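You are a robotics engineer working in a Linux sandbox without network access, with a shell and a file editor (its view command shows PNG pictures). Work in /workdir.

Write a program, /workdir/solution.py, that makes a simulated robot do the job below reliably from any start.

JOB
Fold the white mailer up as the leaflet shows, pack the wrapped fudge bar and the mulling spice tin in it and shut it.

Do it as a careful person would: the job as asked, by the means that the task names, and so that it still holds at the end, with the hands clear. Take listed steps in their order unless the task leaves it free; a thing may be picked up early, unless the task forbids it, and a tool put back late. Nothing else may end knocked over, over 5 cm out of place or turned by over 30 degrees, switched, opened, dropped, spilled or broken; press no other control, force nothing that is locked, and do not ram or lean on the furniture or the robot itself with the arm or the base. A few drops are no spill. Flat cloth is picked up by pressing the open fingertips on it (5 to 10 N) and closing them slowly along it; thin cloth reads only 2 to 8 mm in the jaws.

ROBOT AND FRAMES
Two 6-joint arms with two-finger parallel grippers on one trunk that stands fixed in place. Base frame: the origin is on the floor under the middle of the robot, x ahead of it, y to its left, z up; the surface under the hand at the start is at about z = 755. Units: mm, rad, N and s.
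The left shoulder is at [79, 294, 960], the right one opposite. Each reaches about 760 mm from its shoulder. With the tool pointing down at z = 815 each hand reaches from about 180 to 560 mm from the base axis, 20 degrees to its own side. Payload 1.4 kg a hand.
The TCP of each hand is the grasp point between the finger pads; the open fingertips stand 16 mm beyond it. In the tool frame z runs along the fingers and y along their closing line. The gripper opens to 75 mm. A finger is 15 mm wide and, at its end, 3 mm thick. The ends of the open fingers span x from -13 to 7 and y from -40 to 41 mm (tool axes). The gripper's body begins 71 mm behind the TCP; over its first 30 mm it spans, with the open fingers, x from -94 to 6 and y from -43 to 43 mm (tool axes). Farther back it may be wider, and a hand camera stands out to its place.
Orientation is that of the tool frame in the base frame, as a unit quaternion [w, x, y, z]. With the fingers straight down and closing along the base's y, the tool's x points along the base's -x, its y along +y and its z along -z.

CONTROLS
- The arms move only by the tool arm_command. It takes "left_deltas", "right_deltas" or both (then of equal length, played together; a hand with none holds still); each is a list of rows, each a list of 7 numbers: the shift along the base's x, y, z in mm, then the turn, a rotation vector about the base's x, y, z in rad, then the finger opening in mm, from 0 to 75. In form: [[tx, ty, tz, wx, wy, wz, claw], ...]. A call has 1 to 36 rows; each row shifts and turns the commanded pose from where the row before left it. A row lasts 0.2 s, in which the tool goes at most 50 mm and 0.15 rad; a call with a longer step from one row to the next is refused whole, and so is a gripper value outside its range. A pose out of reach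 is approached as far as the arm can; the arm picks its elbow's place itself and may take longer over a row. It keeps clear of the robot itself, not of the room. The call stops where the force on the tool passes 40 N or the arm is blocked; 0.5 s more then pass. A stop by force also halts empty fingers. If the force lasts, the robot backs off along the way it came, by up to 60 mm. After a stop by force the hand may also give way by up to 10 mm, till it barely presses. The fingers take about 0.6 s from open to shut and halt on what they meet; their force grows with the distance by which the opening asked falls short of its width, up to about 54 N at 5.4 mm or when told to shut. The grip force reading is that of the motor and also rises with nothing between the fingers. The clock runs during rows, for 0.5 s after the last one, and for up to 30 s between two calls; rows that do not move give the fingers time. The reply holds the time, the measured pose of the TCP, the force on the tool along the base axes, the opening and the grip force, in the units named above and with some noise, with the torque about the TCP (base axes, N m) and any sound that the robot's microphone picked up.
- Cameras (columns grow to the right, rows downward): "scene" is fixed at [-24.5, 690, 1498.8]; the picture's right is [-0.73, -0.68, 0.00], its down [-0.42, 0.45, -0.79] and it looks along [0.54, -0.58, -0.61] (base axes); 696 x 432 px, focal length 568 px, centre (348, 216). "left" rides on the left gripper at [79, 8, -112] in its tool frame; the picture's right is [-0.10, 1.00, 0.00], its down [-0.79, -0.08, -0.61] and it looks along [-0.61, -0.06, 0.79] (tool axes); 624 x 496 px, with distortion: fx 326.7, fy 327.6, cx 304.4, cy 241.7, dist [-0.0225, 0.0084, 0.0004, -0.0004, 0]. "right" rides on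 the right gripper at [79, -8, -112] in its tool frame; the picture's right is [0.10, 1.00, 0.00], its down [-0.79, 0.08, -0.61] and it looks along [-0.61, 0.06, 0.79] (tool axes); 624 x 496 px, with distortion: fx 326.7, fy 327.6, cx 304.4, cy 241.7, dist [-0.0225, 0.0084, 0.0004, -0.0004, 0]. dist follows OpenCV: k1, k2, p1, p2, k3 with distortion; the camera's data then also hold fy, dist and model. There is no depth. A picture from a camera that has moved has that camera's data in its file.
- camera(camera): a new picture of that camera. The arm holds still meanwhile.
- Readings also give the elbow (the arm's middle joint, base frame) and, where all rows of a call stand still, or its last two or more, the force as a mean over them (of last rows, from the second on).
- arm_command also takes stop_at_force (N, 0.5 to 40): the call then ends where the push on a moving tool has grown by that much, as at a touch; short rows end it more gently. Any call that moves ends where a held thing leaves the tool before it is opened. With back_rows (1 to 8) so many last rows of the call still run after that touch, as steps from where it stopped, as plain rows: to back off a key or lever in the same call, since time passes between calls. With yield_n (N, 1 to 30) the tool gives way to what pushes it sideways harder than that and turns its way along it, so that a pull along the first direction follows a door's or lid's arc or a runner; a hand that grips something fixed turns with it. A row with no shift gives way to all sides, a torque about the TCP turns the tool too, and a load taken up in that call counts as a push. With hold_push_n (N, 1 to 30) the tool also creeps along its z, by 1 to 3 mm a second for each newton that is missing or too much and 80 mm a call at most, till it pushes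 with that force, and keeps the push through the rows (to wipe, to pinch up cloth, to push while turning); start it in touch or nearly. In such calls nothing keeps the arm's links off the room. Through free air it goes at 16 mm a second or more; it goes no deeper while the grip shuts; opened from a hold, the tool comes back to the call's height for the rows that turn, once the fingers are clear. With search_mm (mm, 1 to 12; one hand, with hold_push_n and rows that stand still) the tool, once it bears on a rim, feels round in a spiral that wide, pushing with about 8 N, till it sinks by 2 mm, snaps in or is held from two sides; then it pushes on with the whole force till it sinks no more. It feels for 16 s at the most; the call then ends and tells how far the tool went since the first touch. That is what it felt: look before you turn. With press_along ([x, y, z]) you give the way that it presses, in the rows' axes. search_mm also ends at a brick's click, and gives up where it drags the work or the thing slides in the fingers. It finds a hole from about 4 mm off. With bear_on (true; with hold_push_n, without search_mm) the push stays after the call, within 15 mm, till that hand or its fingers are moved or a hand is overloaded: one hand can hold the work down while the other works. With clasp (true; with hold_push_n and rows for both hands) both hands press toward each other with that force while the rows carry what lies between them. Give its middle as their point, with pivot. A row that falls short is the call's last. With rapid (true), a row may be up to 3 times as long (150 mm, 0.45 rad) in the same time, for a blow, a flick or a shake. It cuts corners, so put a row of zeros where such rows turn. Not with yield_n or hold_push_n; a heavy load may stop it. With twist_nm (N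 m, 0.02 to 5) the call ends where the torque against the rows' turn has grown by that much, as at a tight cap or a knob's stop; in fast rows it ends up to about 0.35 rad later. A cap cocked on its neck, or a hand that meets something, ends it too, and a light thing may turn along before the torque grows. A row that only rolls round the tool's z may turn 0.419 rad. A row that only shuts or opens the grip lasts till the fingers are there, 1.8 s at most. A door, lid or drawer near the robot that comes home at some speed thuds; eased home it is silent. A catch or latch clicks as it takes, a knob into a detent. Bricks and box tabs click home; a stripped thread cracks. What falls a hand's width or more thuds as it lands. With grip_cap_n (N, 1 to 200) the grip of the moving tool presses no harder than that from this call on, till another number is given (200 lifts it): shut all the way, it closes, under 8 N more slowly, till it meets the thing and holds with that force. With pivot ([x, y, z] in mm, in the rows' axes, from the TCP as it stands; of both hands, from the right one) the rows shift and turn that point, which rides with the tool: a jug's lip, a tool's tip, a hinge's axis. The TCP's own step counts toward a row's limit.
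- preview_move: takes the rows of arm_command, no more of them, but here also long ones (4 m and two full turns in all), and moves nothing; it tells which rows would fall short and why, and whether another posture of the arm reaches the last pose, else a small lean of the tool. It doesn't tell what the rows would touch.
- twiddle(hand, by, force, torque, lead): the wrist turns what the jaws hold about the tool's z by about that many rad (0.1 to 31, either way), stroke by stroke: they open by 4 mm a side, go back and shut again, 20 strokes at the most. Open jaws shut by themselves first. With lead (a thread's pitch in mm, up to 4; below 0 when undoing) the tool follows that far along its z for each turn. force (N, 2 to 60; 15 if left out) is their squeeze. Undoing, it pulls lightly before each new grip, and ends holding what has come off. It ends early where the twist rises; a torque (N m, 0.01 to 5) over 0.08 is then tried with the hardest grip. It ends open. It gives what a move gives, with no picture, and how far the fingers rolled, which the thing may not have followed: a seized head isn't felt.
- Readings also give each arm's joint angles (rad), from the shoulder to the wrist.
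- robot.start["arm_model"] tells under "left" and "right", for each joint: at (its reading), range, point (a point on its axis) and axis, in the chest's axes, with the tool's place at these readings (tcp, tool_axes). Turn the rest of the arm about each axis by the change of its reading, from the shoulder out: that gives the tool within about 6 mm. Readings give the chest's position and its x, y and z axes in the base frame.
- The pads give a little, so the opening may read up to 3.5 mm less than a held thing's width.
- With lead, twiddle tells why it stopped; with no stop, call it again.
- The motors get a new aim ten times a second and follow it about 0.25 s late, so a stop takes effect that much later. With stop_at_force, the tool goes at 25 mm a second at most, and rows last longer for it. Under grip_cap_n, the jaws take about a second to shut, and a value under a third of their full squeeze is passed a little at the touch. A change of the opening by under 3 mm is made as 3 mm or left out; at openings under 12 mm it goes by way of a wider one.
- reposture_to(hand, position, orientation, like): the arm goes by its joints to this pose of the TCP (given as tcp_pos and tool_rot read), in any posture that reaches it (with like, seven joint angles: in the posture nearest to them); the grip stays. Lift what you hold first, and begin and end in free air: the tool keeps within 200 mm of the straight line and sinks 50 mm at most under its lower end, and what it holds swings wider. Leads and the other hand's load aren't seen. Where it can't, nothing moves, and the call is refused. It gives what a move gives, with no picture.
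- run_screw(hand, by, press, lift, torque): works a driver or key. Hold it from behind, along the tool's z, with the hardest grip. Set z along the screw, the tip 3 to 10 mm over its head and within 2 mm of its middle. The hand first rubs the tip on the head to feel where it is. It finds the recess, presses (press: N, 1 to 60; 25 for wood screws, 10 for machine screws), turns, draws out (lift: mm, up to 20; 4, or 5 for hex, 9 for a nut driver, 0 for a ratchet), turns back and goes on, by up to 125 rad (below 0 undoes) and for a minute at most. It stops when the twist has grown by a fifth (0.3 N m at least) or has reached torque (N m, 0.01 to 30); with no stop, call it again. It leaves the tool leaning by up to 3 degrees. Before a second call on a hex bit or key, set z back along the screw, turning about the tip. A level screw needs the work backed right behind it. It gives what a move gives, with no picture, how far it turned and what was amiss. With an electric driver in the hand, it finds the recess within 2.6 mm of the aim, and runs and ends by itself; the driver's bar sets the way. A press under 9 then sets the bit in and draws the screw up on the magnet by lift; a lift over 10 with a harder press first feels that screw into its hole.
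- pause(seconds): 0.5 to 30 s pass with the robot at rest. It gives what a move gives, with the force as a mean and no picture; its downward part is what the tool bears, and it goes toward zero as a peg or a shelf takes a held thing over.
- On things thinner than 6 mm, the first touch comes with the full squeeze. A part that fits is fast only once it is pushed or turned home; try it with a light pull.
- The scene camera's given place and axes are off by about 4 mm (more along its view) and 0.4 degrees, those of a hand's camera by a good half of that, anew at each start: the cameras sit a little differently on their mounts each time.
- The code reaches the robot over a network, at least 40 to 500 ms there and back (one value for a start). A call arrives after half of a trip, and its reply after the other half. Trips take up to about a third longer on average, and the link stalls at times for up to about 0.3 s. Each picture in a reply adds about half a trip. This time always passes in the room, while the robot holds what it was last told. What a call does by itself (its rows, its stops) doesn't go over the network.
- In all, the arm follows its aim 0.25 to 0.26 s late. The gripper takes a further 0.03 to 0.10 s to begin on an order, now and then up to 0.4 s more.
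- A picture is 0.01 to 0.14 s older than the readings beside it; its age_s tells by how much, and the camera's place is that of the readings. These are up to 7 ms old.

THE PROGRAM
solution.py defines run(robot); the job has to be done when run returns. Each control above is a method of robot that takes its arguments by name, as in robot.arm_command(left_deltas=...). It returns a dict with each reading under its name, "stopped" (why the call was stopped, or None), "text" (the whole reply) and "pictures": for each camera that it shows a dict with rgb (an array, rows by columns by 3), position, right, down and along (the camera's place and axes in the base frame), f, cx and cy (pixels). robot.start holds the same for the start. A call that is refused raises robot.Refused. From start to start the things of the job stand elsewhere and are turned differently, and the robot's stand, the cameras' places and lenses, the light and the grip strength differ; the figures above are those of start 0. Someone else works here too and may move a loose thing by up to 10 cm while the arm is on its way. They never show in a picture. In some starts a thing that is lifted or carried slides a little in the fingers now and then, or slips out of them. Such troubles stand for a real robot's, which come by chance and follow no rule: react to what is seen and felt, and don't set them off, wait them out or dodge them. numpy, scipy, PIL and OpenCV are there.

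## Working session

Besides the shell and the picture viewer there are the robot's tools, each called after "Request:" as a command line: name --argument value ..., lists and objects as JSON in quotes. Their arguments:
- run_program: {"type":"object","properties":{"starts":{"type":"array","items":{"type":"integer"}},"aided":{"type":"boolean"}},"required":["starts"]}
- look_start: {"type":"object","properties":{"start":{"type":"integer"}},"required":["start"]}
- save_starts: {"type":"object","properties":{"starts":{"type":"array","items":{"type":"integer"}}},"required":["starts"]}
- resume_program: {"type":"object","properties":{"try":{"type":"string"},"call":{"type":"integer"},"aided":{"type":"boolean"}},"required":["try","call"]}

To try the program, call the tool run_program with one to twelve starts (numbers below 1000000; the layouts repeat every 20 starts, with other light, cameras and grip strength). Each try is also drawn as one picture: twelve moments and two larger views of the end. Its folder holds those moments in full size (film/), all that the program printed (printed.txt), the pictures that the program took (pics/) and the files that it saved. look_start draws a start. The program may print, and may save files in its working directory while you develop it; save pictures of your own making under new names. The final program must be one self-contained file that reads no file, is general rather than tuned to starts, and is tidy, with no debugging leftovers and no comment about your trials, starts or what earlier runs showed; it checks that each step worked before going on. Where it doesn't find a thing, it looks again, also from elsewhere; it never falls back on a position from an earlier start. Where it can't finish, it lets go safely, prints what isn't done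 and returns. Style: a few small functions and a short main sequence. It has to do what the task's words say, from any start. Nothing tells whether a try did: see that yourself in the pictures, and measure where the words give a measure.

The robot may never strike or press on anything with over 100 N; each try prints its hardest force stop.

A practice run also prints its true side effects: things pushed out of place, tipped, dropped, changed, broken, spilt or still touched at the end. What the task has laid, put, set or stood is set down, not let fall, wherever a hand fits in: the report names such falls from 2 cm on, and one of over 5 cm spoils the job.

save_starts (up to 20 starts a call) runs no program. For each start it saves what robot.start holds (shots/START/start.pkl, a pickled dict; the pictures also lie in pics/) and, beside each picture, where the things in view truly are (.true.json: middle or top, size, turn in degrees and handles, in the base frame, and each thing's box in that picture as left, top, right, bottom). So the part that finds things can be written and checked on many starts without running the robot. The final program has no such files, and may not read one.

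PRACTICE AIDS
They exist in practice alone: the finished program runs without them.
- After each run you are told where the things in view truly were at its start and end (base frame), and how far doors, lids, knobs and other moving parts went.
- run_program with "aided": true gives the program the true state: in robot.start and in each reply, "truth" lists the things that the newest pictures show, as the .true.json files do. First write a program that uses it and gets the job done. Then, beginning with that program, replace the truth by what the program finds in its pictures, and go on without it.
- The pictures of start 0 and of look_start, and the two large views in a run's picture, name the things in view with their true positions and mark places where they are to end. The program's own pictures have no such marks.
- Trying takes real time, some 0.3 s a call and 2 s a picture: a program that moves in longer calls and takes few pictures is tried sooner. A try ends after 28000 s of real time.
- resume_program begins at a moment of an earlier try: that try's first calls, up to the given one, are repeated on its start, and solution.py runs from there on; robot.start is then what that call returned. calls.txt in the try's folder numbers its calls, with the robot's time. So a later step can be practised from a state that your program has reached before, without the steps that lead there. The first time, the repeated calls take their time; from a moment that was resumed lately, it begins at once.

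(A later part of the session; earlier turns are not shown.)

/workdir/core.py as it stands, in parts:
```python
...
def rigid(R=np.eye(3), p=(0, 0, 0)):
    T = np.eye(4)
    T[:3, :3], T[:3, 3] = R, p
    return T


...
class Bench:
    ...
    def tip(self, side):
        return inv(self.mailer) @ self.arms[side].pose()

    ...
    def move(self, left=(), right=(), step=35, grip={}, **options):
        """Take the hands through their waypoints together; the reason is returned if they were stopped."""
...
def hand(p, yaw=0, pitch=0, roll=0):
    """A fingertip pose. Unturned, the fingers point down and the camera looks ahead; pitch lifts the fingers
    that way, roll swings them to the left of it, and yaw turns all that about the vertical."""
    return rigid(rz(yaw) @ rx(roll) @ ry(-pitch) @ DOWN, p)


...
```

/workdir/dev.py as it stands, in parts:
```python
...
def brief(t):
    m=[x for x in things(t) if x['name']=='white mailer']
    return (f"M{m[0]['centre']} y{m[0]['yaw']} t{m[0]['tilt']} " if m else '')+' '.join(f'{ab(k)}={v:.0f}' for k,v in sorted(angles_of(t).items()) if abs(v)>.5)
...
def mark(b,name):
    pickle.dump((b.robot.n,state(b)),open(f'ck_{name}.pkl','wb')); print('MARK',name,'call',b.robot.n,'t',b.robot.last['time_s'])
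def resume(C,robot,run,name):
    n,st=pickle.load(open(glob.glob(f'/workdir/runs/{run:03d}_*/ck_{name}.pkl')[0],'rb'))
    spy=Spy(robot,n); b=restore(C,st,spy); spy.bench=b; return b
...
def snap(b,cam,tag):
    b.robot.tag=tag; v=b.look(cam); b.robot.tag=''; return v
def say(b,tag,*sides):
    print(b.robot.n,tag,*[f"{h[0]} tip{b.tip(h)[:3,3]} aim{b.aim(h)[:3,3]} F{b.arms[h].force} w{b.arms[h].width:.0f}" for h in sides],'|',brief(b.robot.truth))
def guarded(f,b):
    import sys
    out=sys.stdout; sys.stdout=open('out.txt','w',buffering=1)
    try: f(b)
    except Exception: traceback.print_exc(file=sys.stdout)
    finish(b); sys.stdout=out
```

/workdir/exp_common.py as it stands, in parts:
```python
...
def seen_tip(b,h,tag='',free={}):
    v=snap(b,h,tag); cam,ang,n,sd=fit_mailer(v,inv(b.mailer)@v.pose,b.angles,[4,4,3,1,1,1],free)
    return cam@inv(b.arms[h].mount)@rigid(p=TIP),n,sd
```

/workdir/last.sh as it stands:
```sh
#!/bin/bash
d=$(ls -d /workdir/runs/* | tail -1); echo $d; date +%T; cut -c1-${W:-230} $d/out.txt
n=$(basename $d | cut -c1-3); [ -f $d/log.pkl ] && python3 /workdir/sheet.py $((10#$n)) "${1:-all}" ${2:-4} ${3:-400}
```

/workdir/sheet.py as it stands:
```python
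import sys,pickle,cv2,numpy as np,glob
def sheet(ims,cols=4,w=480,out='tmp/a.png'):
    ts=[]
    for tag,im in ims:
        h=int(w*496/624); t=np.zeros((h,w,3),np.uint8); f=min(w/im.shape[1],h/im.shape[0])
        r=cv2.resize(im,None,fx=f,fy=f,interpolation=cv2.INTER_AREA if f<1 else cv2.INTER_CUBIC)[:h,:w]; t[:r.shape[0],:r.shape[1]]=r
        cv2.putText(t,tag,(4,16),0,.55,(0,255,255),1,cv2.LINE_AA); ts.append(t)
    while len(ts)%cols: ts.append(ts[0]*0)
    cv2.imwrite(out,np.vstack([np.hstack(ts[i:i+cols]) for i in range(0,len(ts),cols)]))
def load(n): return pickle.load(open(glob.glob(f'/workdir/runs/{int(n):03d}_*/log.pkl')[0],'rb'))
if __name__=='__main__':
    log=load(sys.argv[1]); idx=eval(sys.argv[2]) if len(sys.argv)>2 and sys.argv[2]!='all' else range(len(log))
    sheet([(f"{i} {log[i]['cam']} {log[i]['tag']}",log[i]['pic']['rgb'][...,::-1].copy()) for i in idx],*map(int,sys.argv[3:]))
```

View /workdir/tmp/a.png

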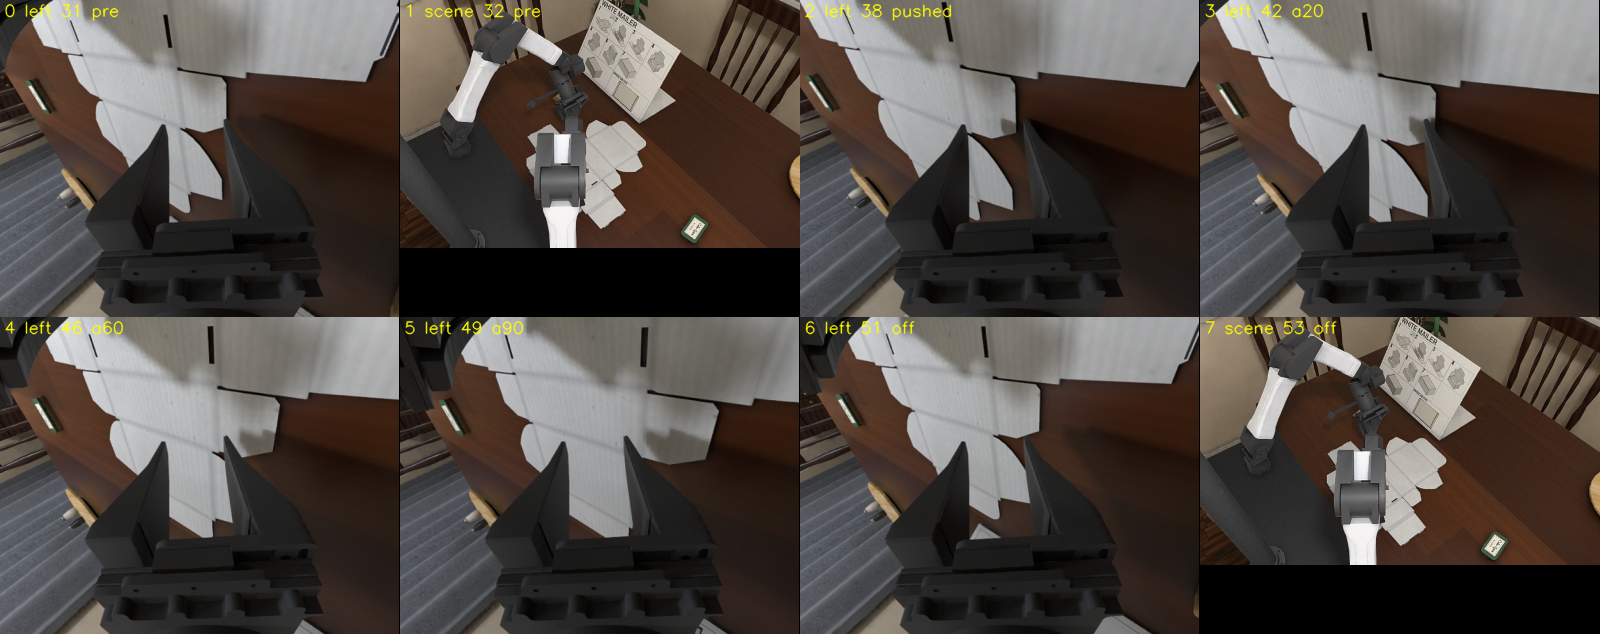

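```bash
cd /workdir; cat > solution.py <<'E'
import sys; sys.path.insert(0,'/workdir')
from exp_common import *
def main(b):
    b.move(right=[hand((0,-40,60),60,20)],left=[hand((50,180,80))],grip={'right':0,'left':40})
    b.move(right=[hand((-20,-40,15),60,20)]); b.move(right=[hand((-20,-40,-22),60,20)],step=8); say(b,'hold','right'); mark(b,'hold')
    w=40
    def L(y,z,x=74,roll=-40): return hand((x,y,z),0,0,roll)@rigid(p=(0,-w/2,0))
    def f(tag): print(tag,(b.tip('left')@rigid(p=(0,w/2,0)))[:3,3],b.arms['left'].force,brief(b.robot.truth))
    b.move(left=[L(150,25)]); snap(b,'left','pre')
    b.move(left=[L(146,-3)],step=8); f('down')
    for y in (135,125,115):
        b.move(left=[L(y,-2)],step=4); f(f'y{y}')
    snap(b,'left','pushed'); print((seen_tip(b,'left')[0]@rigid(p=(0,w/2,0)))[:3,3])
    for y,z in ((115,3),(115,8),(115,13),(114,18),(112,24),(108,32),(100,38),(90,40),(80,40),(70,40)):
        b.move(left=[L(y,z)],step=4); f(f'{y} {z}')
        if z in(13,24,38) or y==70: snap(b,'left',f'{y} {z}'); f('')
    b.move(left=[L(150,50)],step=10); f('off'); snap(b,'left','off')
    b.robot.pause(seconds=5); f('5s'); snap(b,'scene','off')
def run(robot): guarded(main,resume(C,robot,4,'cal'))
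E
```

```text
(no output)
```

Request:
resume_program --try "004_start1" --call 26 --aided true

```text
start 1: the program ran to its end; ended at 74 s after 29 calls; force stops 0; side effects: gift box is still touched; picture: runs/008_start1/film.png
truly, at the start (base frame, mm): white mailer middle [325.0, 80.0, 756.0], turned -90.0 degrees; wrapped fudge bar middle [493.0, 380.0, 764.0], turned 13.0 degrees; white mailer inside top [329.0, 80.0, 758.0], turned -90.0 degrees; mulling spice tin middle [490.0, -304.0, 764.0], turned -168.0 degrees; white mailer left inner wall middle [325.0, 266.0, 756.0], turned to 0.0 degrees (shut 90.0, open 0.0); white mailer left wall top middle [325.0, 233.0, 756.0], turned to 0.0 degrees (shut 90.0, open 0.0); white mailer right inner wall middle [325.0, -106.0, 756.0], turned to 0.0 degrees (shut 90.0, open 0.0); white mailer left front ear middle [242.0, 189.0, 756.0], turned to -0.0 degrees (shut 90.0, open 0.0); white mailer left outer wall middle [325.0, 199.0, 756.0], turned to -0.0 degrees (shut 90.0, open 0.0); white mailer right wall top middle [325.0, -73.0, 756.0], turned to 0.0 degrees (shut 90.0, open 0.0); white mailer left back ear middle [408.0, 189.0, 756.0], turned to 0.0 degrees (shut 90.0, open 0.0); white mailer right outer wall middle [325.0, -39.0, 756.0], turned to -0.0 degrees (shut 90.0, open 0.0)
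truly, at the end (base frame, mm): white mailer middle [327.0, 79.0, 756.0], turned -92.0 degrees; wrapped fudge bar middle [493.0, 380.0, 764.0], turned 13.0 degrees; white mailer inside top [331.0, 79.0, 758.0], turned -92.0 degrees; mulling spice tin middle [490.0, -304.0, 764.0], turned -168.0 degrees; white mailer left back ear middle [413.0, 186.0, 757.0], turned to -0.0 degrees (shut 90.0, open 0.0); white mailer front wall middle [243.0, 82.0, 757.0], turned to 0.0 degrees (shut 90.0, open 0.0); white mailer right outer wall middle [324.0, -40.0, 756.0], turned to 0.0 degrees (shut 90.0, open 0.0); white mailer right front ear middle [241.0, -27.0, 757.0], turned to 0.0 degrees (shut 90.0, open 0.0); white mailer left wall top middle [332.0, 232.0, 757.0], turned to -0.0 degrees (shut 90.0, open 0.0); white mailer left outer wall middle [331.0, 198.0, 756.0], turned to 0.0 degrees (shut 90.0, open 0.0); white mailer left inner wall middle [332.0, 265.0, 757.0], turned to -0.0 degrees (shut 90.0, open 0.0); white mailer back wall middle [412.0, 77.0, 756.0], turned to 0.0 degrees (shut 90.0, open 0.0); white mailer right wall top middle [323.0, -73.0, 757.0], turned to -0.0 degrees (shut 90.0, open 0.0); white mailer right back ear middle [408.0, -31.0, 757.0], turned to 0.0 degrees (shut 90.0, open 0.0); white mailer left lid wing middle [498.0, 174.0, 757.0], turned to -0.0 degrees (shut 90.0, open 0.0); white mailer right inner wall middle [323.0, -107.0, 757.0], turned to -0.0 degrees (shut 90.0, open 0.0)
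truly, parts that move: white mailer left inner wall turns from 90 (shut) to 0 (open) degrees: 0 at the start, 0 to 0 on the way, -0 at the end; white mailer left wall top turns from 90 (shut) to 0 (open) degrees: 0 at the start, 0 to 0 on the way, -0 at the end; white mailer right inner wall turns from 90 (shut) to 0 (open) degrees: 0 at the start, 0 to 0 on the way, -0 at the end; white mailer left front ear turns from 90 (shut) to 0 (open) degrees: -0 at the start, -0 to -0 on the way, 0 at the end; white mailer left outer wall turns from 90 (shut) to 0 (open) degrees: -0 at the start, -0 to -0 on the way, 0 at the end; white mailer right wall top turns from 90 (shut) to 0 (open) degrees: 0 at the start, 0 to 0 on the way, -0 at the end; white mailer left back ear turns from 90 (shut) to 0 (open) degrees: 0 at the start, 0 to 0 on the way, -0 at the end; white mailer right outer wall turns from 90 (shut) to 0 (open) degrees: -0 at the start, -0 to -0 on the way, 0 at the end
```

```bash
cd /workdir; ./last.sh "[1,3,4,5,6,7]" 3 420
```

```text
/workdir/runs/008_start1
18:44:32
29 hold r tip[-18.  -38.5   4.8] aim[-20. -40. -22.] F[-1.8 -3.9 14. ] w0 | M[325.0, 80.0, 756.0] y-90.0 t0 
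MARK hold call 29 t 42.1
down [ 78.2 149.1   3.3] [-0.5  0.9  2.9] M[325.0, 80.0, 756.0] y-90.0 t0 
y135 [ 79.2 145.5   3.6] [3.8 4.5 2.8] M[325.0, 80.0, 756.0] y-90.0 t0 
y125 [ 81.2 137.7   3.5] [1.7 4.  4. ] M[325.0, 80.0, 756.0] y-90.0 t0 
y115 [ 82.3 131.1   3.4] [1.6 6.1 5.3] M[327.0, 79.0, 756.0] y-91.0 t0 
[ 78.6 136.7   2.9]
115 3 [ 82.4 130.7   3.8] [2.4 6.2 4. ] M[327.0, 79.0, 756.0] y-91.0 t0 
115 8 [ 82.2 130.9   4.5] [1.8 5.5 0.9] M[327.0, 79.0, 756.0] y-91.0 t0 
115 13 [ 80.1 131.    4.8] [ 1.9  4.8 -0.1] M[327.0, 79.0, 756.0] y-91.0 t0 
 [ 80.1 131.    4.8] [ 1.9  4.8 -0.1] M[327.0, 79.0, 756.0] y-92.0 t0 
114 18 [ 75.3 118.9  12. ] [ 2.5  0.1 -1.3] M[327.0, 79.0, 756.0] y-92.0 t0 
112 24 [ 73.7 116.1  17.9] [ 1.1  0.2 -0.8] M[327.0, 79.0, 756.0] y-92.0 t0 
 [ 73.7 116.1  17.9] [ 1.1  0.2 -0.8] M[327.0, 79.0, 756.0] y-92.0 t0 
108 32 [ 72.7 112.6  25.6] [ 0.   0.  -1.4] M[327.0, 79.0, 756.0] y-92.0 t0 
100 38 [ 72.8 103.4  31.9] [ 2.3  0.9 -1.8] M[327.0, 79.0, 756.0] y-92.0 t0 
 [ 72.8 103.4  31.9] [ 2.3  0.9 -1.8] M[327.0, 79.0, 756.0] y-92.0 t0 
90 40 [73.1 93.8 35. ] [ 2.1  0.9 -0.1] M[327.0, 79.0, 756.0] y-92.0 t0 
80 40 [73.4 82.3 35.9] [ 2.4  1.5 -1.3] M[327.0, 79.0, 756.0] y-92.0 t0 
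70 40 [73.6 73.1 36.6] [ 2.3  0.6 -1.3] M[327.0, 79.0, 756.0] y-92.0 t0 
 [73.6 73.1 36.6] [ 2.3  0.6 -1.3] M[327.0, 79.0, 756.0] y-92.0 t0 
off [ 71.4 150.4  47. ] [-0.6 -0.4 -0.3] M[327.0, 79.0, 756.0] y-92.0 t0 
5s [ 71.4 150.4  47. ] [-0.6 -0.4 -0.3] M[327.0, 79.0, 756.0] y-92.0 t0 
```

View /workdir/tmp/a.png

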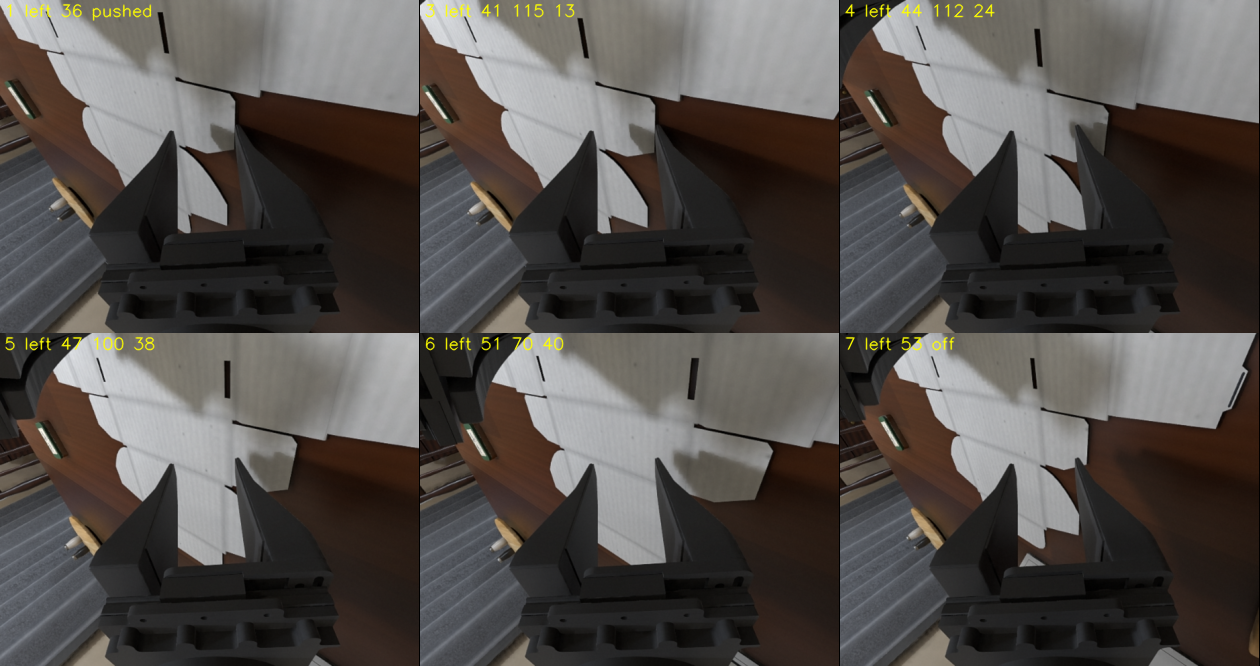

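```bash
cd /workdir; cat > solution.py <<'E'
import sys; sys.path.insert(0,'/workdir')
from exp_common import *
def main(b):
    b.move(right=[hand((0,0,60),60,20)],left=[hand((0,240,80))],grip={'right':0,'left':40})
    b.move(right=[hand((0,20,15),60,20)]); b.move(right=[hand((0,20,-26),60,20)],step=8); say(b,'hold','right'); snap(b,'scene',''); mark(b,'hold')
    for yaw,pitch,roll,w,off in [(0,0,-20,40,20),(0,0,-8,40,20),(0,0,0,40,20),(0,0,-60,40,20),(0,0,-20,0,-2),(-90,0,0,0,0),(-90,25,0,0,0)]:
        print('---',yaw,pitch,roll,w)
        E=218+(14 if yaw else 0)
        def L(y,z,x=-3): return hand((x,E+y,z),yaw,pitch,roll)@rigid(p=(0,-off,0))
        def f(tag): print(tag,(b.tip('left')@rigid(p=(0,off,0)))[:3,3],b.arms['left'].force,brief(b.robot.truth))
        b.move(left=[L(10,30),L(10,12)],grip={'left':w}); b.move(left=[L(9,-5),L(-22,-3)],step=5); f('push')
        print('seen',(seen_tip(b,'left',f'{yaw} {pitch} {roll} {w}')[0]@rigid(p=(0,off,0)))[:3,3])
        for y,z in ((-22,10),(-22,16),(-22,24)):
            b.move(left=[L(y,z)],step=3); f(f'{y} {z}')
        snap(b,'left','up'); f('up')
        b.move(left=[L(15,25)]); f('off')
def run(robot): guarded(main,resume(C,robot,4,'cal'))
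E
```

```text
(no output)
```

Request:
resume_program --try "004_start1" --call 26 --aided true

```text
start 1: the program ran to its end; ended at 121 s after 60 calls; force stops 0; side effects: gift box is still touched; picture: runs/009_start1/film.png
truly, at the start (base frame, mm): white mailer middle [325.0, 80.0, 756.0], turned -90.0 degrees; wrapped fudge bar middle [493.0, 380.0, 764.0], turned 13.0 degrees; white mailer inside top [329.0, 80.0, 758.0], turned -90.0 degrees; mulling spice tin middle [490.0, -304.0, 764.0], turned -168.0 degrees; white mailer left inner wall middle [325.0, 266.0, 756.0], turned to 0.0 degrees (shut 90.0, open 0.0); white mailer left wall top middle [325.0, 233.0, 756.0], turned to 0.0 degrees (shut 90.0, open 0.0); white mailer right inner wall middle [325.0, -106.0, 756.0], turned to 0.0 degrees (shut 90.0, open 0.0); white mailer left front ear middle [242.0, 189.0, 756.0], turned to -0.0 degrees (shut 90.0, open 0.0); white mailer left outer wall middle [325.0, 199.0, 756.0], turned to -0.0 degrees (shut 90.0, open 0.0); white mailer right wall top middle [325.0, -73.0, 756.0], turned to 0.0 degrees (shut 90.0, open 0.0); white mailer left back ear middle [408.0, 189.0, 756.0], turned to 0.0 degrees (shut 90.0, open 0.0); white mailer right outer wall middle [325.0, -39.0, 756.0], turned to -0.0 degrees (shut 90.0, open 0.0)
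truly, at the end (base frame, mm): white mailer middle [327.0, 77.0, 756.0], turned -90.0 degrees; wrapped fudge bar middle [493.0, 380.0, 764.0], turned 13.0 degrees; white mailer inside top [331.0, 77.0, 758.0], turned -90.0 degrees; mulling spice tin middle [490.0, -304.0, 764.0], turned -168.0 degrees; white mailer left inner wall middle [327.0, 263.0, 757.0], turned to 0.7 degrees (shut 90.0, open 0.0); white mailer back wall middle [411.0, 77.0, 756.0], turned to 0.0 degrees (shut 90.0, open 0.0); white mailer front wall middle [243.0, 77.0, 757.0], turned to 0.1 degrees (shut 90.0, open 0.0); white mailer left outer wall middle [327.0, 196.0, 756.0], turned to 0.0 degrees (shut 90.0, open 0.0); white mailer left wall top middle [327.0, 230.0, 757.0], turned to 0.5 degrees (shut 90.0, open 0.0); white mailer left back ear middle [410.0, 186.0, 757.0], turned to 0.0 degrees (shut 90.0, open 0.0); white mailer left front ear middle [244.0, 186.0, 757.0], turned to 0.0 degrees (shut 90.0, open 0.0); white mailer right outer wall middle [327.0, -42.0, 757.0], turned to 0.0 degrees (shut 90.0, open 0.0); white mailer right back ear middle [410.0, -31.0, 757.0], turned to 0.0 degrees (shut 90.0, open 0.0); white mailer right front ear middle [244.0, -31.0, 757.0], turned to 0.0 degrees (shut 90.0, open 0.0); white mailer lid middle [494.0, 77.0, 757.0], turned to -0.0 degrees (shut 90.0, open 0.0); white mailer right wall top middle [327.0, -76.0, 757.0], turned to -0.0 degrees (shut 90.0, open 0.0)
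truly, parts that move: white mailer left inner wall turns from 90 (shut) to 0 (open) degrees: 0 at the start, 0 to 3 on the way, 0.7 at the end; white mailer left wall top turns from 90 (shut) to 0 (open) degrees: 0 at the start, -0.1 to 3.4 on the way, 0.5 at the end; white mailer right inner wall turns from 90 (shut) to 0 (open) degrees: 0 at the start, 0 to 0 on the way, 0 at the end; white mailer left front ear turns from 90 (shut) to 0 (open) degrees: -0 at the start, -0 to -0 on the way, 0 at the end; white mailer left outer wall turns from 90 (shut) to 0 (open) degrees: -0 at the start, -0 to 5 on the way, 0 at the end; white mailer right wall top turns from 90 (shut) to 0 (open) degrees: 0 at the start, 0 to 0 on the way, -0 at the end; white mailer left back ear turns from 90 (shut) to 0 (open) degrees: 0 at the start, 0 to 0 on the way, 0 at the end; white mailer right outer wall turns from 90 (shut) to 0 (open) degrees: -0 at the start, -0 to -0 on the way, 0 at the end
```

```bash
cd /workdir; ./last.sh "range(1,15)" 4 360
```

```text
/workdir/runs/009_start1
18:49:13
29 hold r tip[ 2.7 21.1  6.1] aim[ -0.  20. -26.] F[-2.2 -3.9 12.3] w0 | M[325.0, 80.0, 756.0] y-90.0 t0 
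MARK hold call 30 t 42.5
--- 0 0 -20 40
push [  1.6 222.    2.1] [0.6 7.8 7.4] M[325.0, 80.0, 756.0] y-90.0 t0 
seen [  2.9 225.6   2. ]
-22 10 [  1.  214.2   5.9] [ 2.9  4.2 -1.8] M[325.0, 80.0, 756.0] y-90.0 t0 LO=1
-22 16 [  0.7 214.   10.7] [ 0.9  4.9 -1.4] M[325.0, 80.0, 756.0] y-90.0 t0 LI=1 LO=2 LT=1
-22 24 [  0.7 213.6  17.1] [ 1.4  4.4 -2.1] M[325.0, 80.0, 756.0] y-90.0 t0 LI=2 LO=4 LT=3
up [  0.7 213.6  17.1] [ 1.4  4.4 -2.1] M[325.0, 80.0, 756.0] y-90.0 t0 LI=2 LO=4 LT=3
off [ -4.  234.5  25.3] [-2.  -0.7  1.1] M[325.0, 80.0, 756.0] y-90.0 t0 LI=1 LT=1
--- 0 0 -8 40
push [  1.  214.    1.9] [1.7 6.  3.1] M[325.0, 80.0, 756.0] y-90.0 t0 
seen [  1.4 216.6   1.4]
-22 10 [  0.  214.3   7. ] [ 1.5  3.3 -2.6] M[325.0, 80.0, 756.0] y-90.0 t0 LO=2
-22 16 [ -0.1 213.7  11.9] [ 0.4  4.5 -1. ] M[325.0, 80.0, 756.0] y-90.0 t0 LI=1 LO=3 LT=2
-22 24 [  0.2 213.2  20.3] [ 1.1  2.9 -1.4] M[325.0, 80.0, 756.0] y-90.0 t0 LI=3 LO=5 LT=3
up [  0.2 213.2  20.3] [ 1.1  2.9 -1.4] M[325.0, 80.0, 756.0] y-90.0 t0 LI=3 LO=5 LT=3
off [ -6.1 233.6  21.3] [ 0.1 -0.6 -0.4] M[325.0, 80.0, 756.0] y-90.0 t0 LI=1 LT=1
--- 0 0 0 40
push [  1.6 224.7   8.9] [0. 8. 8.] M[325.0, 80.0, 756.0] y-90.0 t0 
seen [  2.  228.6   8.4]
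-22 10 [ -4.5 198.5   8.4] [ 0.4  0.7 -1.3] M[325.0, 80.0, 756.0] y-90.0 t0 
-22 16 [ -6.5 198.8  12.2] [-0.2 -0.3 -1.2] M[325.0, 80.0, 756.0] y-90.0 t0 
-22 24 [ -6.6 198.8  20.1] [-0.1  0.7 -1.2] M[325.0, 80.0, 756.0] y-90.0 t0 
up [ -6.6 198.8  20.1] [-0.1  0.7 -1.2] M[325.0, 80.0, 756.0] y-90.0 t0 
off [ -2.3 232.7  23.1] [ 1.4  0.1 -0.8] M[325.0, 80.0, 756.0] y-90.0 t0 
--- 0 0 -60 40
push [  2.6 212.8   4.2] [ 0.7 11.7  6.3] M[326.0, 79.0, 756.0] y-90.0 t0 
seen [  4.6 217.9   3.1]
-22 10 [  0.6 211.5   4.9] [1.5 9.5 2.1] M[326.0, 77.0, 756.0] y-90.0 t0 
-22 16 [ -0.1 211.8   5.4] [1.  6.3 0.1] M[326.0, 77.0, 756.0] y-90.0 t0 
-22 24 [ -4.4 197.7  17.2] [ 0.5  1.2 -1.3] M[326.0, 77.0, 756.0] y-90.0 t0 
up [ -4.4 197.7  17.2] [ 0.5  1.2 -1.3] M[326.0, 77.0, 756.0] y-90.0 t0 
off [ -1.6 231.4  26. ] [-2.7 -2.4  1.5] M[326.0, 77.0, 756.0] y-90.0 t0 
--- 0 0 -20 0
push [  2.8 222.    2. ] [ 1.1  9.6 10.6] M[326.0, 77.0, 756.0] y-90.0 t0 
seen [  2.4 228.8   1.9]
-22 10 [  2.1 211.7   3.5] [ 1.2  4.7 -1.1] M[326.0, 77.0, 756.0] y-90.0 t0 
-22 16 [  1.8 211.4   8.4] [ 1.5  3.7 -0.7] M[326.0, 77.0, 756.0] y-90.0 t0 LO=2 LT=1
-22 24 [ -4.5 198.7  19.3] [ 1.   0.2 -1.6] M[326.0, 77.0, 756.0] y-90.0 t0 LI=1 LT=1
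up [ -4.5 198.7  19.3] [ 1.   0.2 -1.6] M[326.0, 77.0, 756.0] y-90.0 t0 LI=1 LT=1
off [ -2.9 232.7  25.2] [-2.5 -1.4  0.3] M[326.0, 77.0, 756.0] y-90.0 t0 LI=1 LT=1
--- -90 0 0 0
push [ -1.6 227.8   2.8] [0.2 3.6 1.1] M[327.0, 77.0, 756.0] y-90.0 t0 LI=1 LT=1
seen [ -2.1 235.2   1.4]
-22 10 [ -4.1 224.    8.7] [ 1.   3.7 -1.6] M[327.0, 77.0, 756.0] y-90.0 t0 LI=1 LO=1 LT=1
-22 16 [ -3.9 224.   14.7] [ 0.6  4.1 -1.3] M[327.0, 77.0, 756.0] y-90.0 t0 LI=2 LO=3 LT=2
-22 24 [ -6.2 211.8  20.3] [-0.5  0.8 -2. ] M[327.0, 77.0, 756.0] y-90.0 t0 LI=1 LT=1
up [ -6.2 211.8  20.3] [-0.5  0.8 -2. ] M[327.0, 77.0, 756.0] y-90.0 t0 LI=1 LT=1
off [ -2.4 245.   22.2] [ 2.2 -0.4 -1.3] M[327.0, 77.0, 756.0] y-90.0 t0 LI=1 LT=1
--- -90 25 0 0
push [  0.8 238.1   1.4] [-0.4  8.8  9.6] M[327.0, 77.0, 756.0] y-90.0 t0 LI=1 LT=1
seen [  0.4 245.1   0.3]
-22 10 [ -2.  211.8   6.7] [ 0.7  0.8 -1.7] M[327.0, 77.0, 756.0] y-90.0 t0 LI=1
-22 16 [ -5.1 211.2  11.4] [ 1.9  0.8 -2.5] M[327.0, 77.0, 756.0] y-90.0 t0 LI=1
-22 24 [ -6.9 210.8  18.6] [ 0.5  0.6 -1.5] M[327.0, 77.0, 756.0] y-90.0 t0 LI=1
up [ -6.9 210.8  18.6] [ 0.5  0.6 -1.5] M[327.0, 77.0, 756.0] y-90.0 t0 LI=1
off [ -3.7 245.9  24.1] [-2.3  0.1  1.4] M[327.0, 77.0, 756.0] y-90.0 t0 LI=1
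```

View /workdir/tmp/a.png

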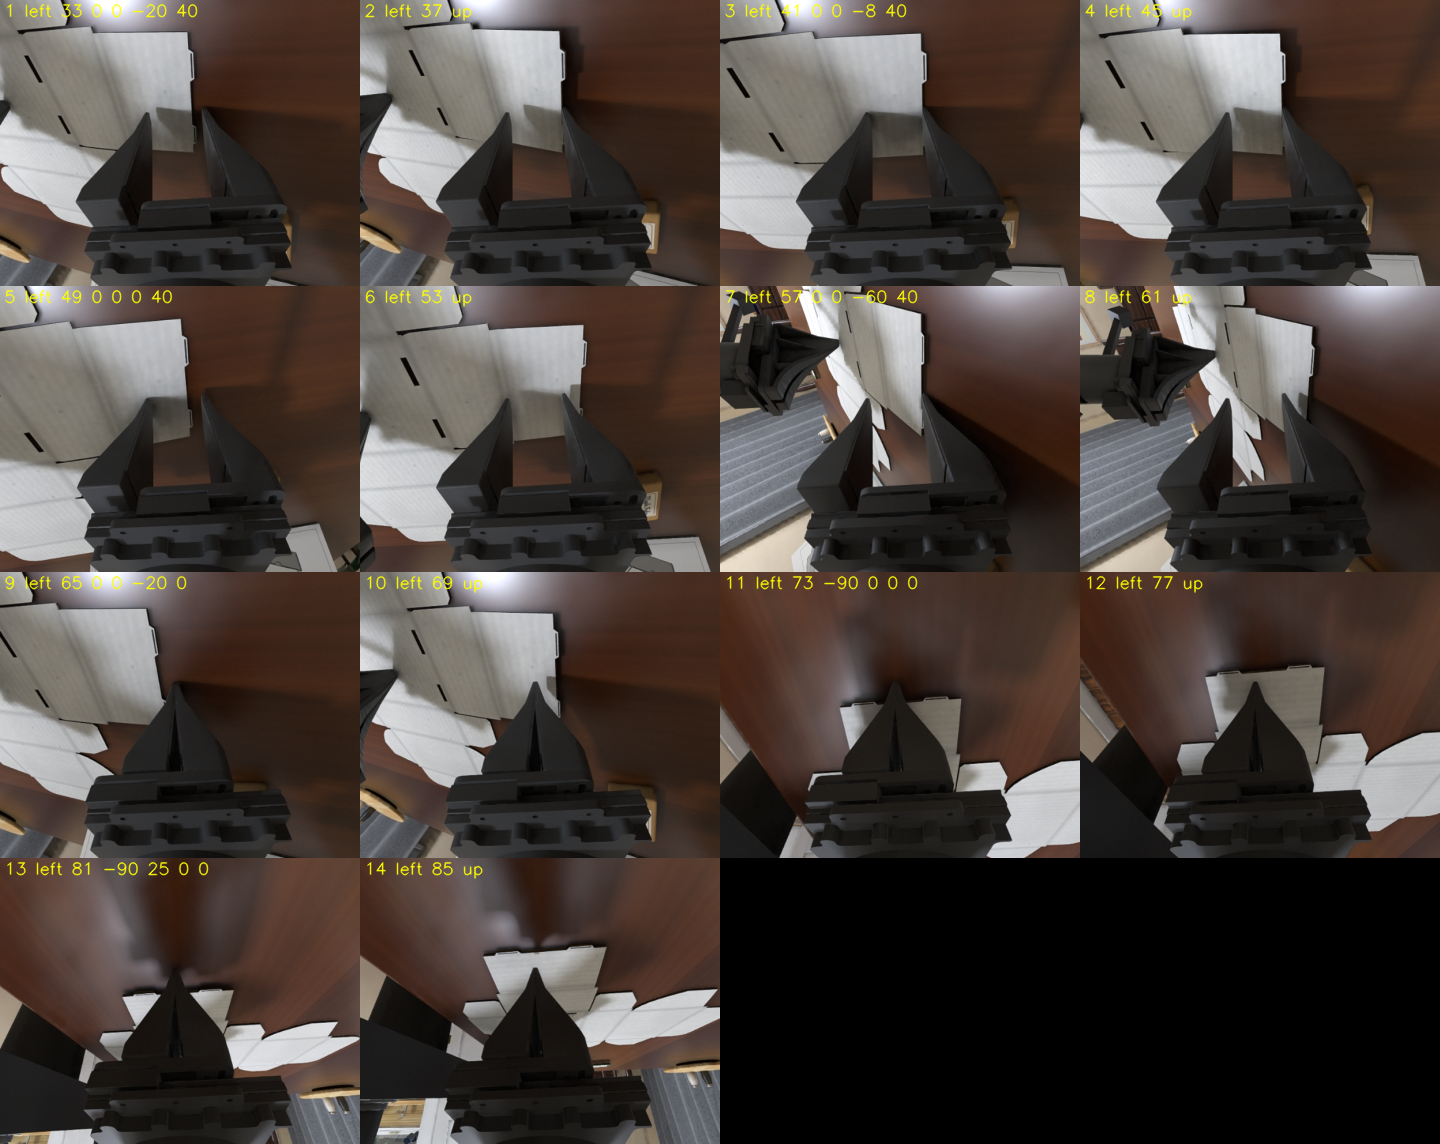

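```bash
cd /workdir; cat > solution.py <<'E'
import sys; sys.path.insert(0,'/workdir')
from exp_common import *
def main(b):
    b.move(right=[hand((60,-60,60),60,25)],left=[hand((50,180,80))],grip={'right':0,'left':40})
    b.move(right=[hand((76,-60,15),60,25)]); b.move(right=[hand((76,-60,-26),60,25)],step=8); say(b,'hold','right')
    w=40
    def L(y,z,x=74,roll=-14): return hand((x,y,z),0,0,roll)@rigid(p=(0,-w/2,0))
    def f(tag): print(tag,(b.tip('left')@rigid(p=(0,w/2,0)))[:3,3],b.arms['left'].force,brief(b.robot.truth))
    b.move(left=[L(146,30),L(146,12)]); snap(b,'left','pre')
    b.move(left=[L(145,-3),L(114,-1)],step=5); f('push')
    for y,z in ((114,8),(114,14),(113,20),(112,26),(110,32),(105,36),(100,38),(90,40),(80,40)):
        b.move(left=[L(y,z)],step=3); f(f'{y} {z}')
        if z in(20,36) or y==80: snap(b,'left',f'{y} {z}')
    b.move(left=[L(110,36)],step=10); f('off'); b.move(left=[L(130,26)],step=10); f('off'); snap(b,'left','off')
    b.robot.pause(seconds=5); f('5s')
    b.move(left=[L(150,20)],step=10); f('off'); b.robot.pause(seconds=20); f('20s'); snap(b,'left','off'); mark(b,'ear')
def run(robot): guarded(main,resume(C,robot,4,'cal'))
E
```

```text
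(no output)
```

Request:
resume_program --try "004_start1" --call 26 --aided true

```text
start 1: the program ran to its end; ended at 92 s after 25 calls; force stops 0; side effects: gift box back is still touched; picture: runs/010_start1/film.png
truly, at the start (base frame, mm): white mailer middle [325.0, 80.0, 756.0], turned -90.0 degrees; wrapped fudge bar middle [493.0, 380.0, 764.0], turned 13.0 degrees; white mailer inside top [329.0, 80.0, 758.0], turned -90.0 degrees; mulling spice tin middle [490.0, -304.0, 764.0], turned -168.0 degrees; white mailer left inner wall middle [325.0, 266.0, 756.0], turned to 0.0 degrees (shut 90.0, open 0.0); white mailer left wall top middle [325.0, 233.0, 756.0], turned to 0.0 degrees (shut 90.0, open 0.0); white mailer right inner wall middle [325.0, -106.0, 756.0], turned to 0.0 degrees (shut 90.0, open 0.0); white mailer left front ear middle [242.0, 189.0, 756.0], turned to -0.0 degrees (shut 90.0, open 0.0); white mailer left outer wall middle [325.0, 199.0, 756.0], turned to -0.0 degrees (shut 90.0, open 0.0); white mailer right wall top middle [325.0, -73.0, 756.0], turned to 0.0 degrees (shut 90.0, open 0.0); white mailer left back ear middle [408.0, 189.0, 756.0], turned to 0.0 degrees (shut 90.0, open 0.0); white mailer right outer wall middle [325.0, -39.0, 756.0], turned to -0.0 degrees (shut 90.0, open 0.0)
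truly, at the end (base frame, mm): white mailer middle [329.0, 83.0, 757.0], turned -90.0 degrees; wrapped fudge bar middle [493.0, 380.0, 764.0], turned 13.0 degrees; white mailer inside top [333.0, 83.0, 758.0], turned -90.0 degrees; mulling spice tin middle [490.0, -304.0, 764.0], turned -168.0 degrees; white mailer left back ear middle [411.0, 190.0, 767.0], turned to 25.6 degrees (shut 90.0, open 0.0); white mailer right back ear middle [412.0, -25.0, 757.0], turned to 0.1 degrees (shut 90.0, open 0.0); white mailer back wall middle [413.0, 83.0, 756.0], turned to 0.0 degrees (shut 90.0, open 0.0); white mailer left outer wall middle [328.0, 202.0, 757.0], turned to 0.0 degrees (shut 90.0, open 0.0); white mailer left wall top middle [328.0, 236.0, 757.0], turned to -0.0 degrees (shut 90.0, open 0.0); white mailer right outer wall middle [329.0, -36.0, 757.0], turned to 0.0 degrees (shut 90.0, open 0.0); white mailer left lid wing middle [496.0, 183.0, 757.0], turned to 0.2 degrees (shut 90.0, open 0.0); white mailer right lid wing middle [497.0, -15.0, 757.0], turned to 0.1 degrees (shut 90.0, open 0.0); white mailer left inner wall middle [327.0, 269.0, 757.0], turned to -0.0 degrees (shut 90.0, open 0.0); white mailer lid middle [496.0, 84.0, 756.0], turned to 0.0 degrees (shut 90.0, open 0.0); white mailer right wall top middle [330.0, -70.0, 757.0], turned to -0.0 degrees (shut 90.0, open 0.0); white mailer right inner wall middle [330.0, -103.0, 757.0], turned to -0.0 degrees (shut 90.0, open 0.0)
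truly, parts that move: white mailer left inner wall turns from 90 (shut) to 0 (open) degrees: 0 at the start, 0 to 0 on the way, -0 at the end; white mailer left wall top turns from 90 (shut) to 0 (open) degrees: 0 at the start, 0 to 0 on the way, -0 at the end; white mailer right inner wall turns from 90 (shut) to 0 (open) degrees: 0 at the start, 0 to 0 on the way, -0 at the end; white mailer left front ear turns from 90 (shut) to 0 (open) degrees: -0 at the start, -0 to -0 on the way, -0 at the end; white mailer left outer wall turns from 90 (shut) to 0 (open) degrees: -0 at the start, -0 to -0 on the way, 0 at the end; white mailer right wall top turns from 90 (shut) to 0 (open) degrees: 0 at the start, 0 to 0 on the way, -0 at the end; white mailer left back ear turns from 90 (shut) to 0 (open) degrees: 0 at the start, 0 to 54.2 on the way, 25.6 at the end; white mailer right outer wall turns from 90 (shut) to 0 (open) degrees: -0 at the start, -0 to -0 on the way, 0 at the end
```

```bash
cd /workdir; ./last.sh all 3 420
```

```text
/workdir/runs/010_start1
18:52:35
29 hold r tip[ 80.1 -55.8   4.2] aim[ 76. -60. -26.] F[-4.2 -3.8 12.5] w0 | M[328.0, 82.0, 757.0] y-90.0 t0 
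push [ 76.5 135.8   3. ] [-1.   5.3  3.8] M[328.0, 83.0, 757.0] y-90.0 t0 
114 8 [ 76.4 135.9   4.2] [-0.6  5.  -2.6] M[328.0, 83.0, 757.0] y-90.0 t0 LBE=1
114 14 [ 76.3 136.    6.1] [ 1.1  4.1 -1.5] M[328.0, 83.0, 757.0] y-90.0 t0 LBE=2
113 20 [ 76.3 135.5  10.9] [ 0.9  4.6 -0.8] M[328.0, 83.0, 757.0] y-90.0 t0 LBE=8
112 26 [ 76.4 134.3  17.3] [ 1.7  4.6 -2. ] M[328.0, 83.0, 757.0] y-90.0 t0 LBE=15
110 32 [ 76.5 132.4  23.9] [ 1.9  3.8 -1.4] M[328.0, 82.0, 757.0] y-90.0 t0 LBE=23
105 36 [ 76.7 129.3  29.4] [ 0.7  4.5 -0.1] M[328.0, 82.0, 757.0] y-90.0 t0 LBE=30
100 38 [ 76.9 126.6  32.7] [0.9 5.1 1.1] M[328.0, 82.0, 757.0] y-90.0 t0 LBE=35
90 40 [ 76.9 121.1  39. ] [3.  5.5 3.3] M[328.0, 82.0, 757.0] y-90.0 t0 LBE=45
80 40 [ 77.  114.5  44. ] [1.3 7.  6.4] M[328.0, 82.0, 757.0] y-90.0 t0 LBE=54
off [ 77.1 125.2  36.2] [0.1 2.1 2.2] M[328.0, 82.0, 757.0] y-90.0 t0 LBE=41
off [ 77.2 132.6  29.2] [-1.1  0.   0.8] M[328.0, 82.0, 757.0] y-90.0 t0 LBE=32
5s [ 77.2 132.6  29.2] [-1.1  0.   0.8] M[328.0, 83.0, 757.0] y-90.0 t0 LBE=26
off [ 78.  149.7  24.2] [-0.7 -0.3  1.3] M[328.0, 83.0, 757.0] y-90.0 t0 LBE=26
20s [ 78.  149.7  24.2] [-0.7 -0.3  1.3] M[329.0, 83.0, 757.0] y-90.0 t0 LBE=26
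MARK ear call 51 t 91.3
```

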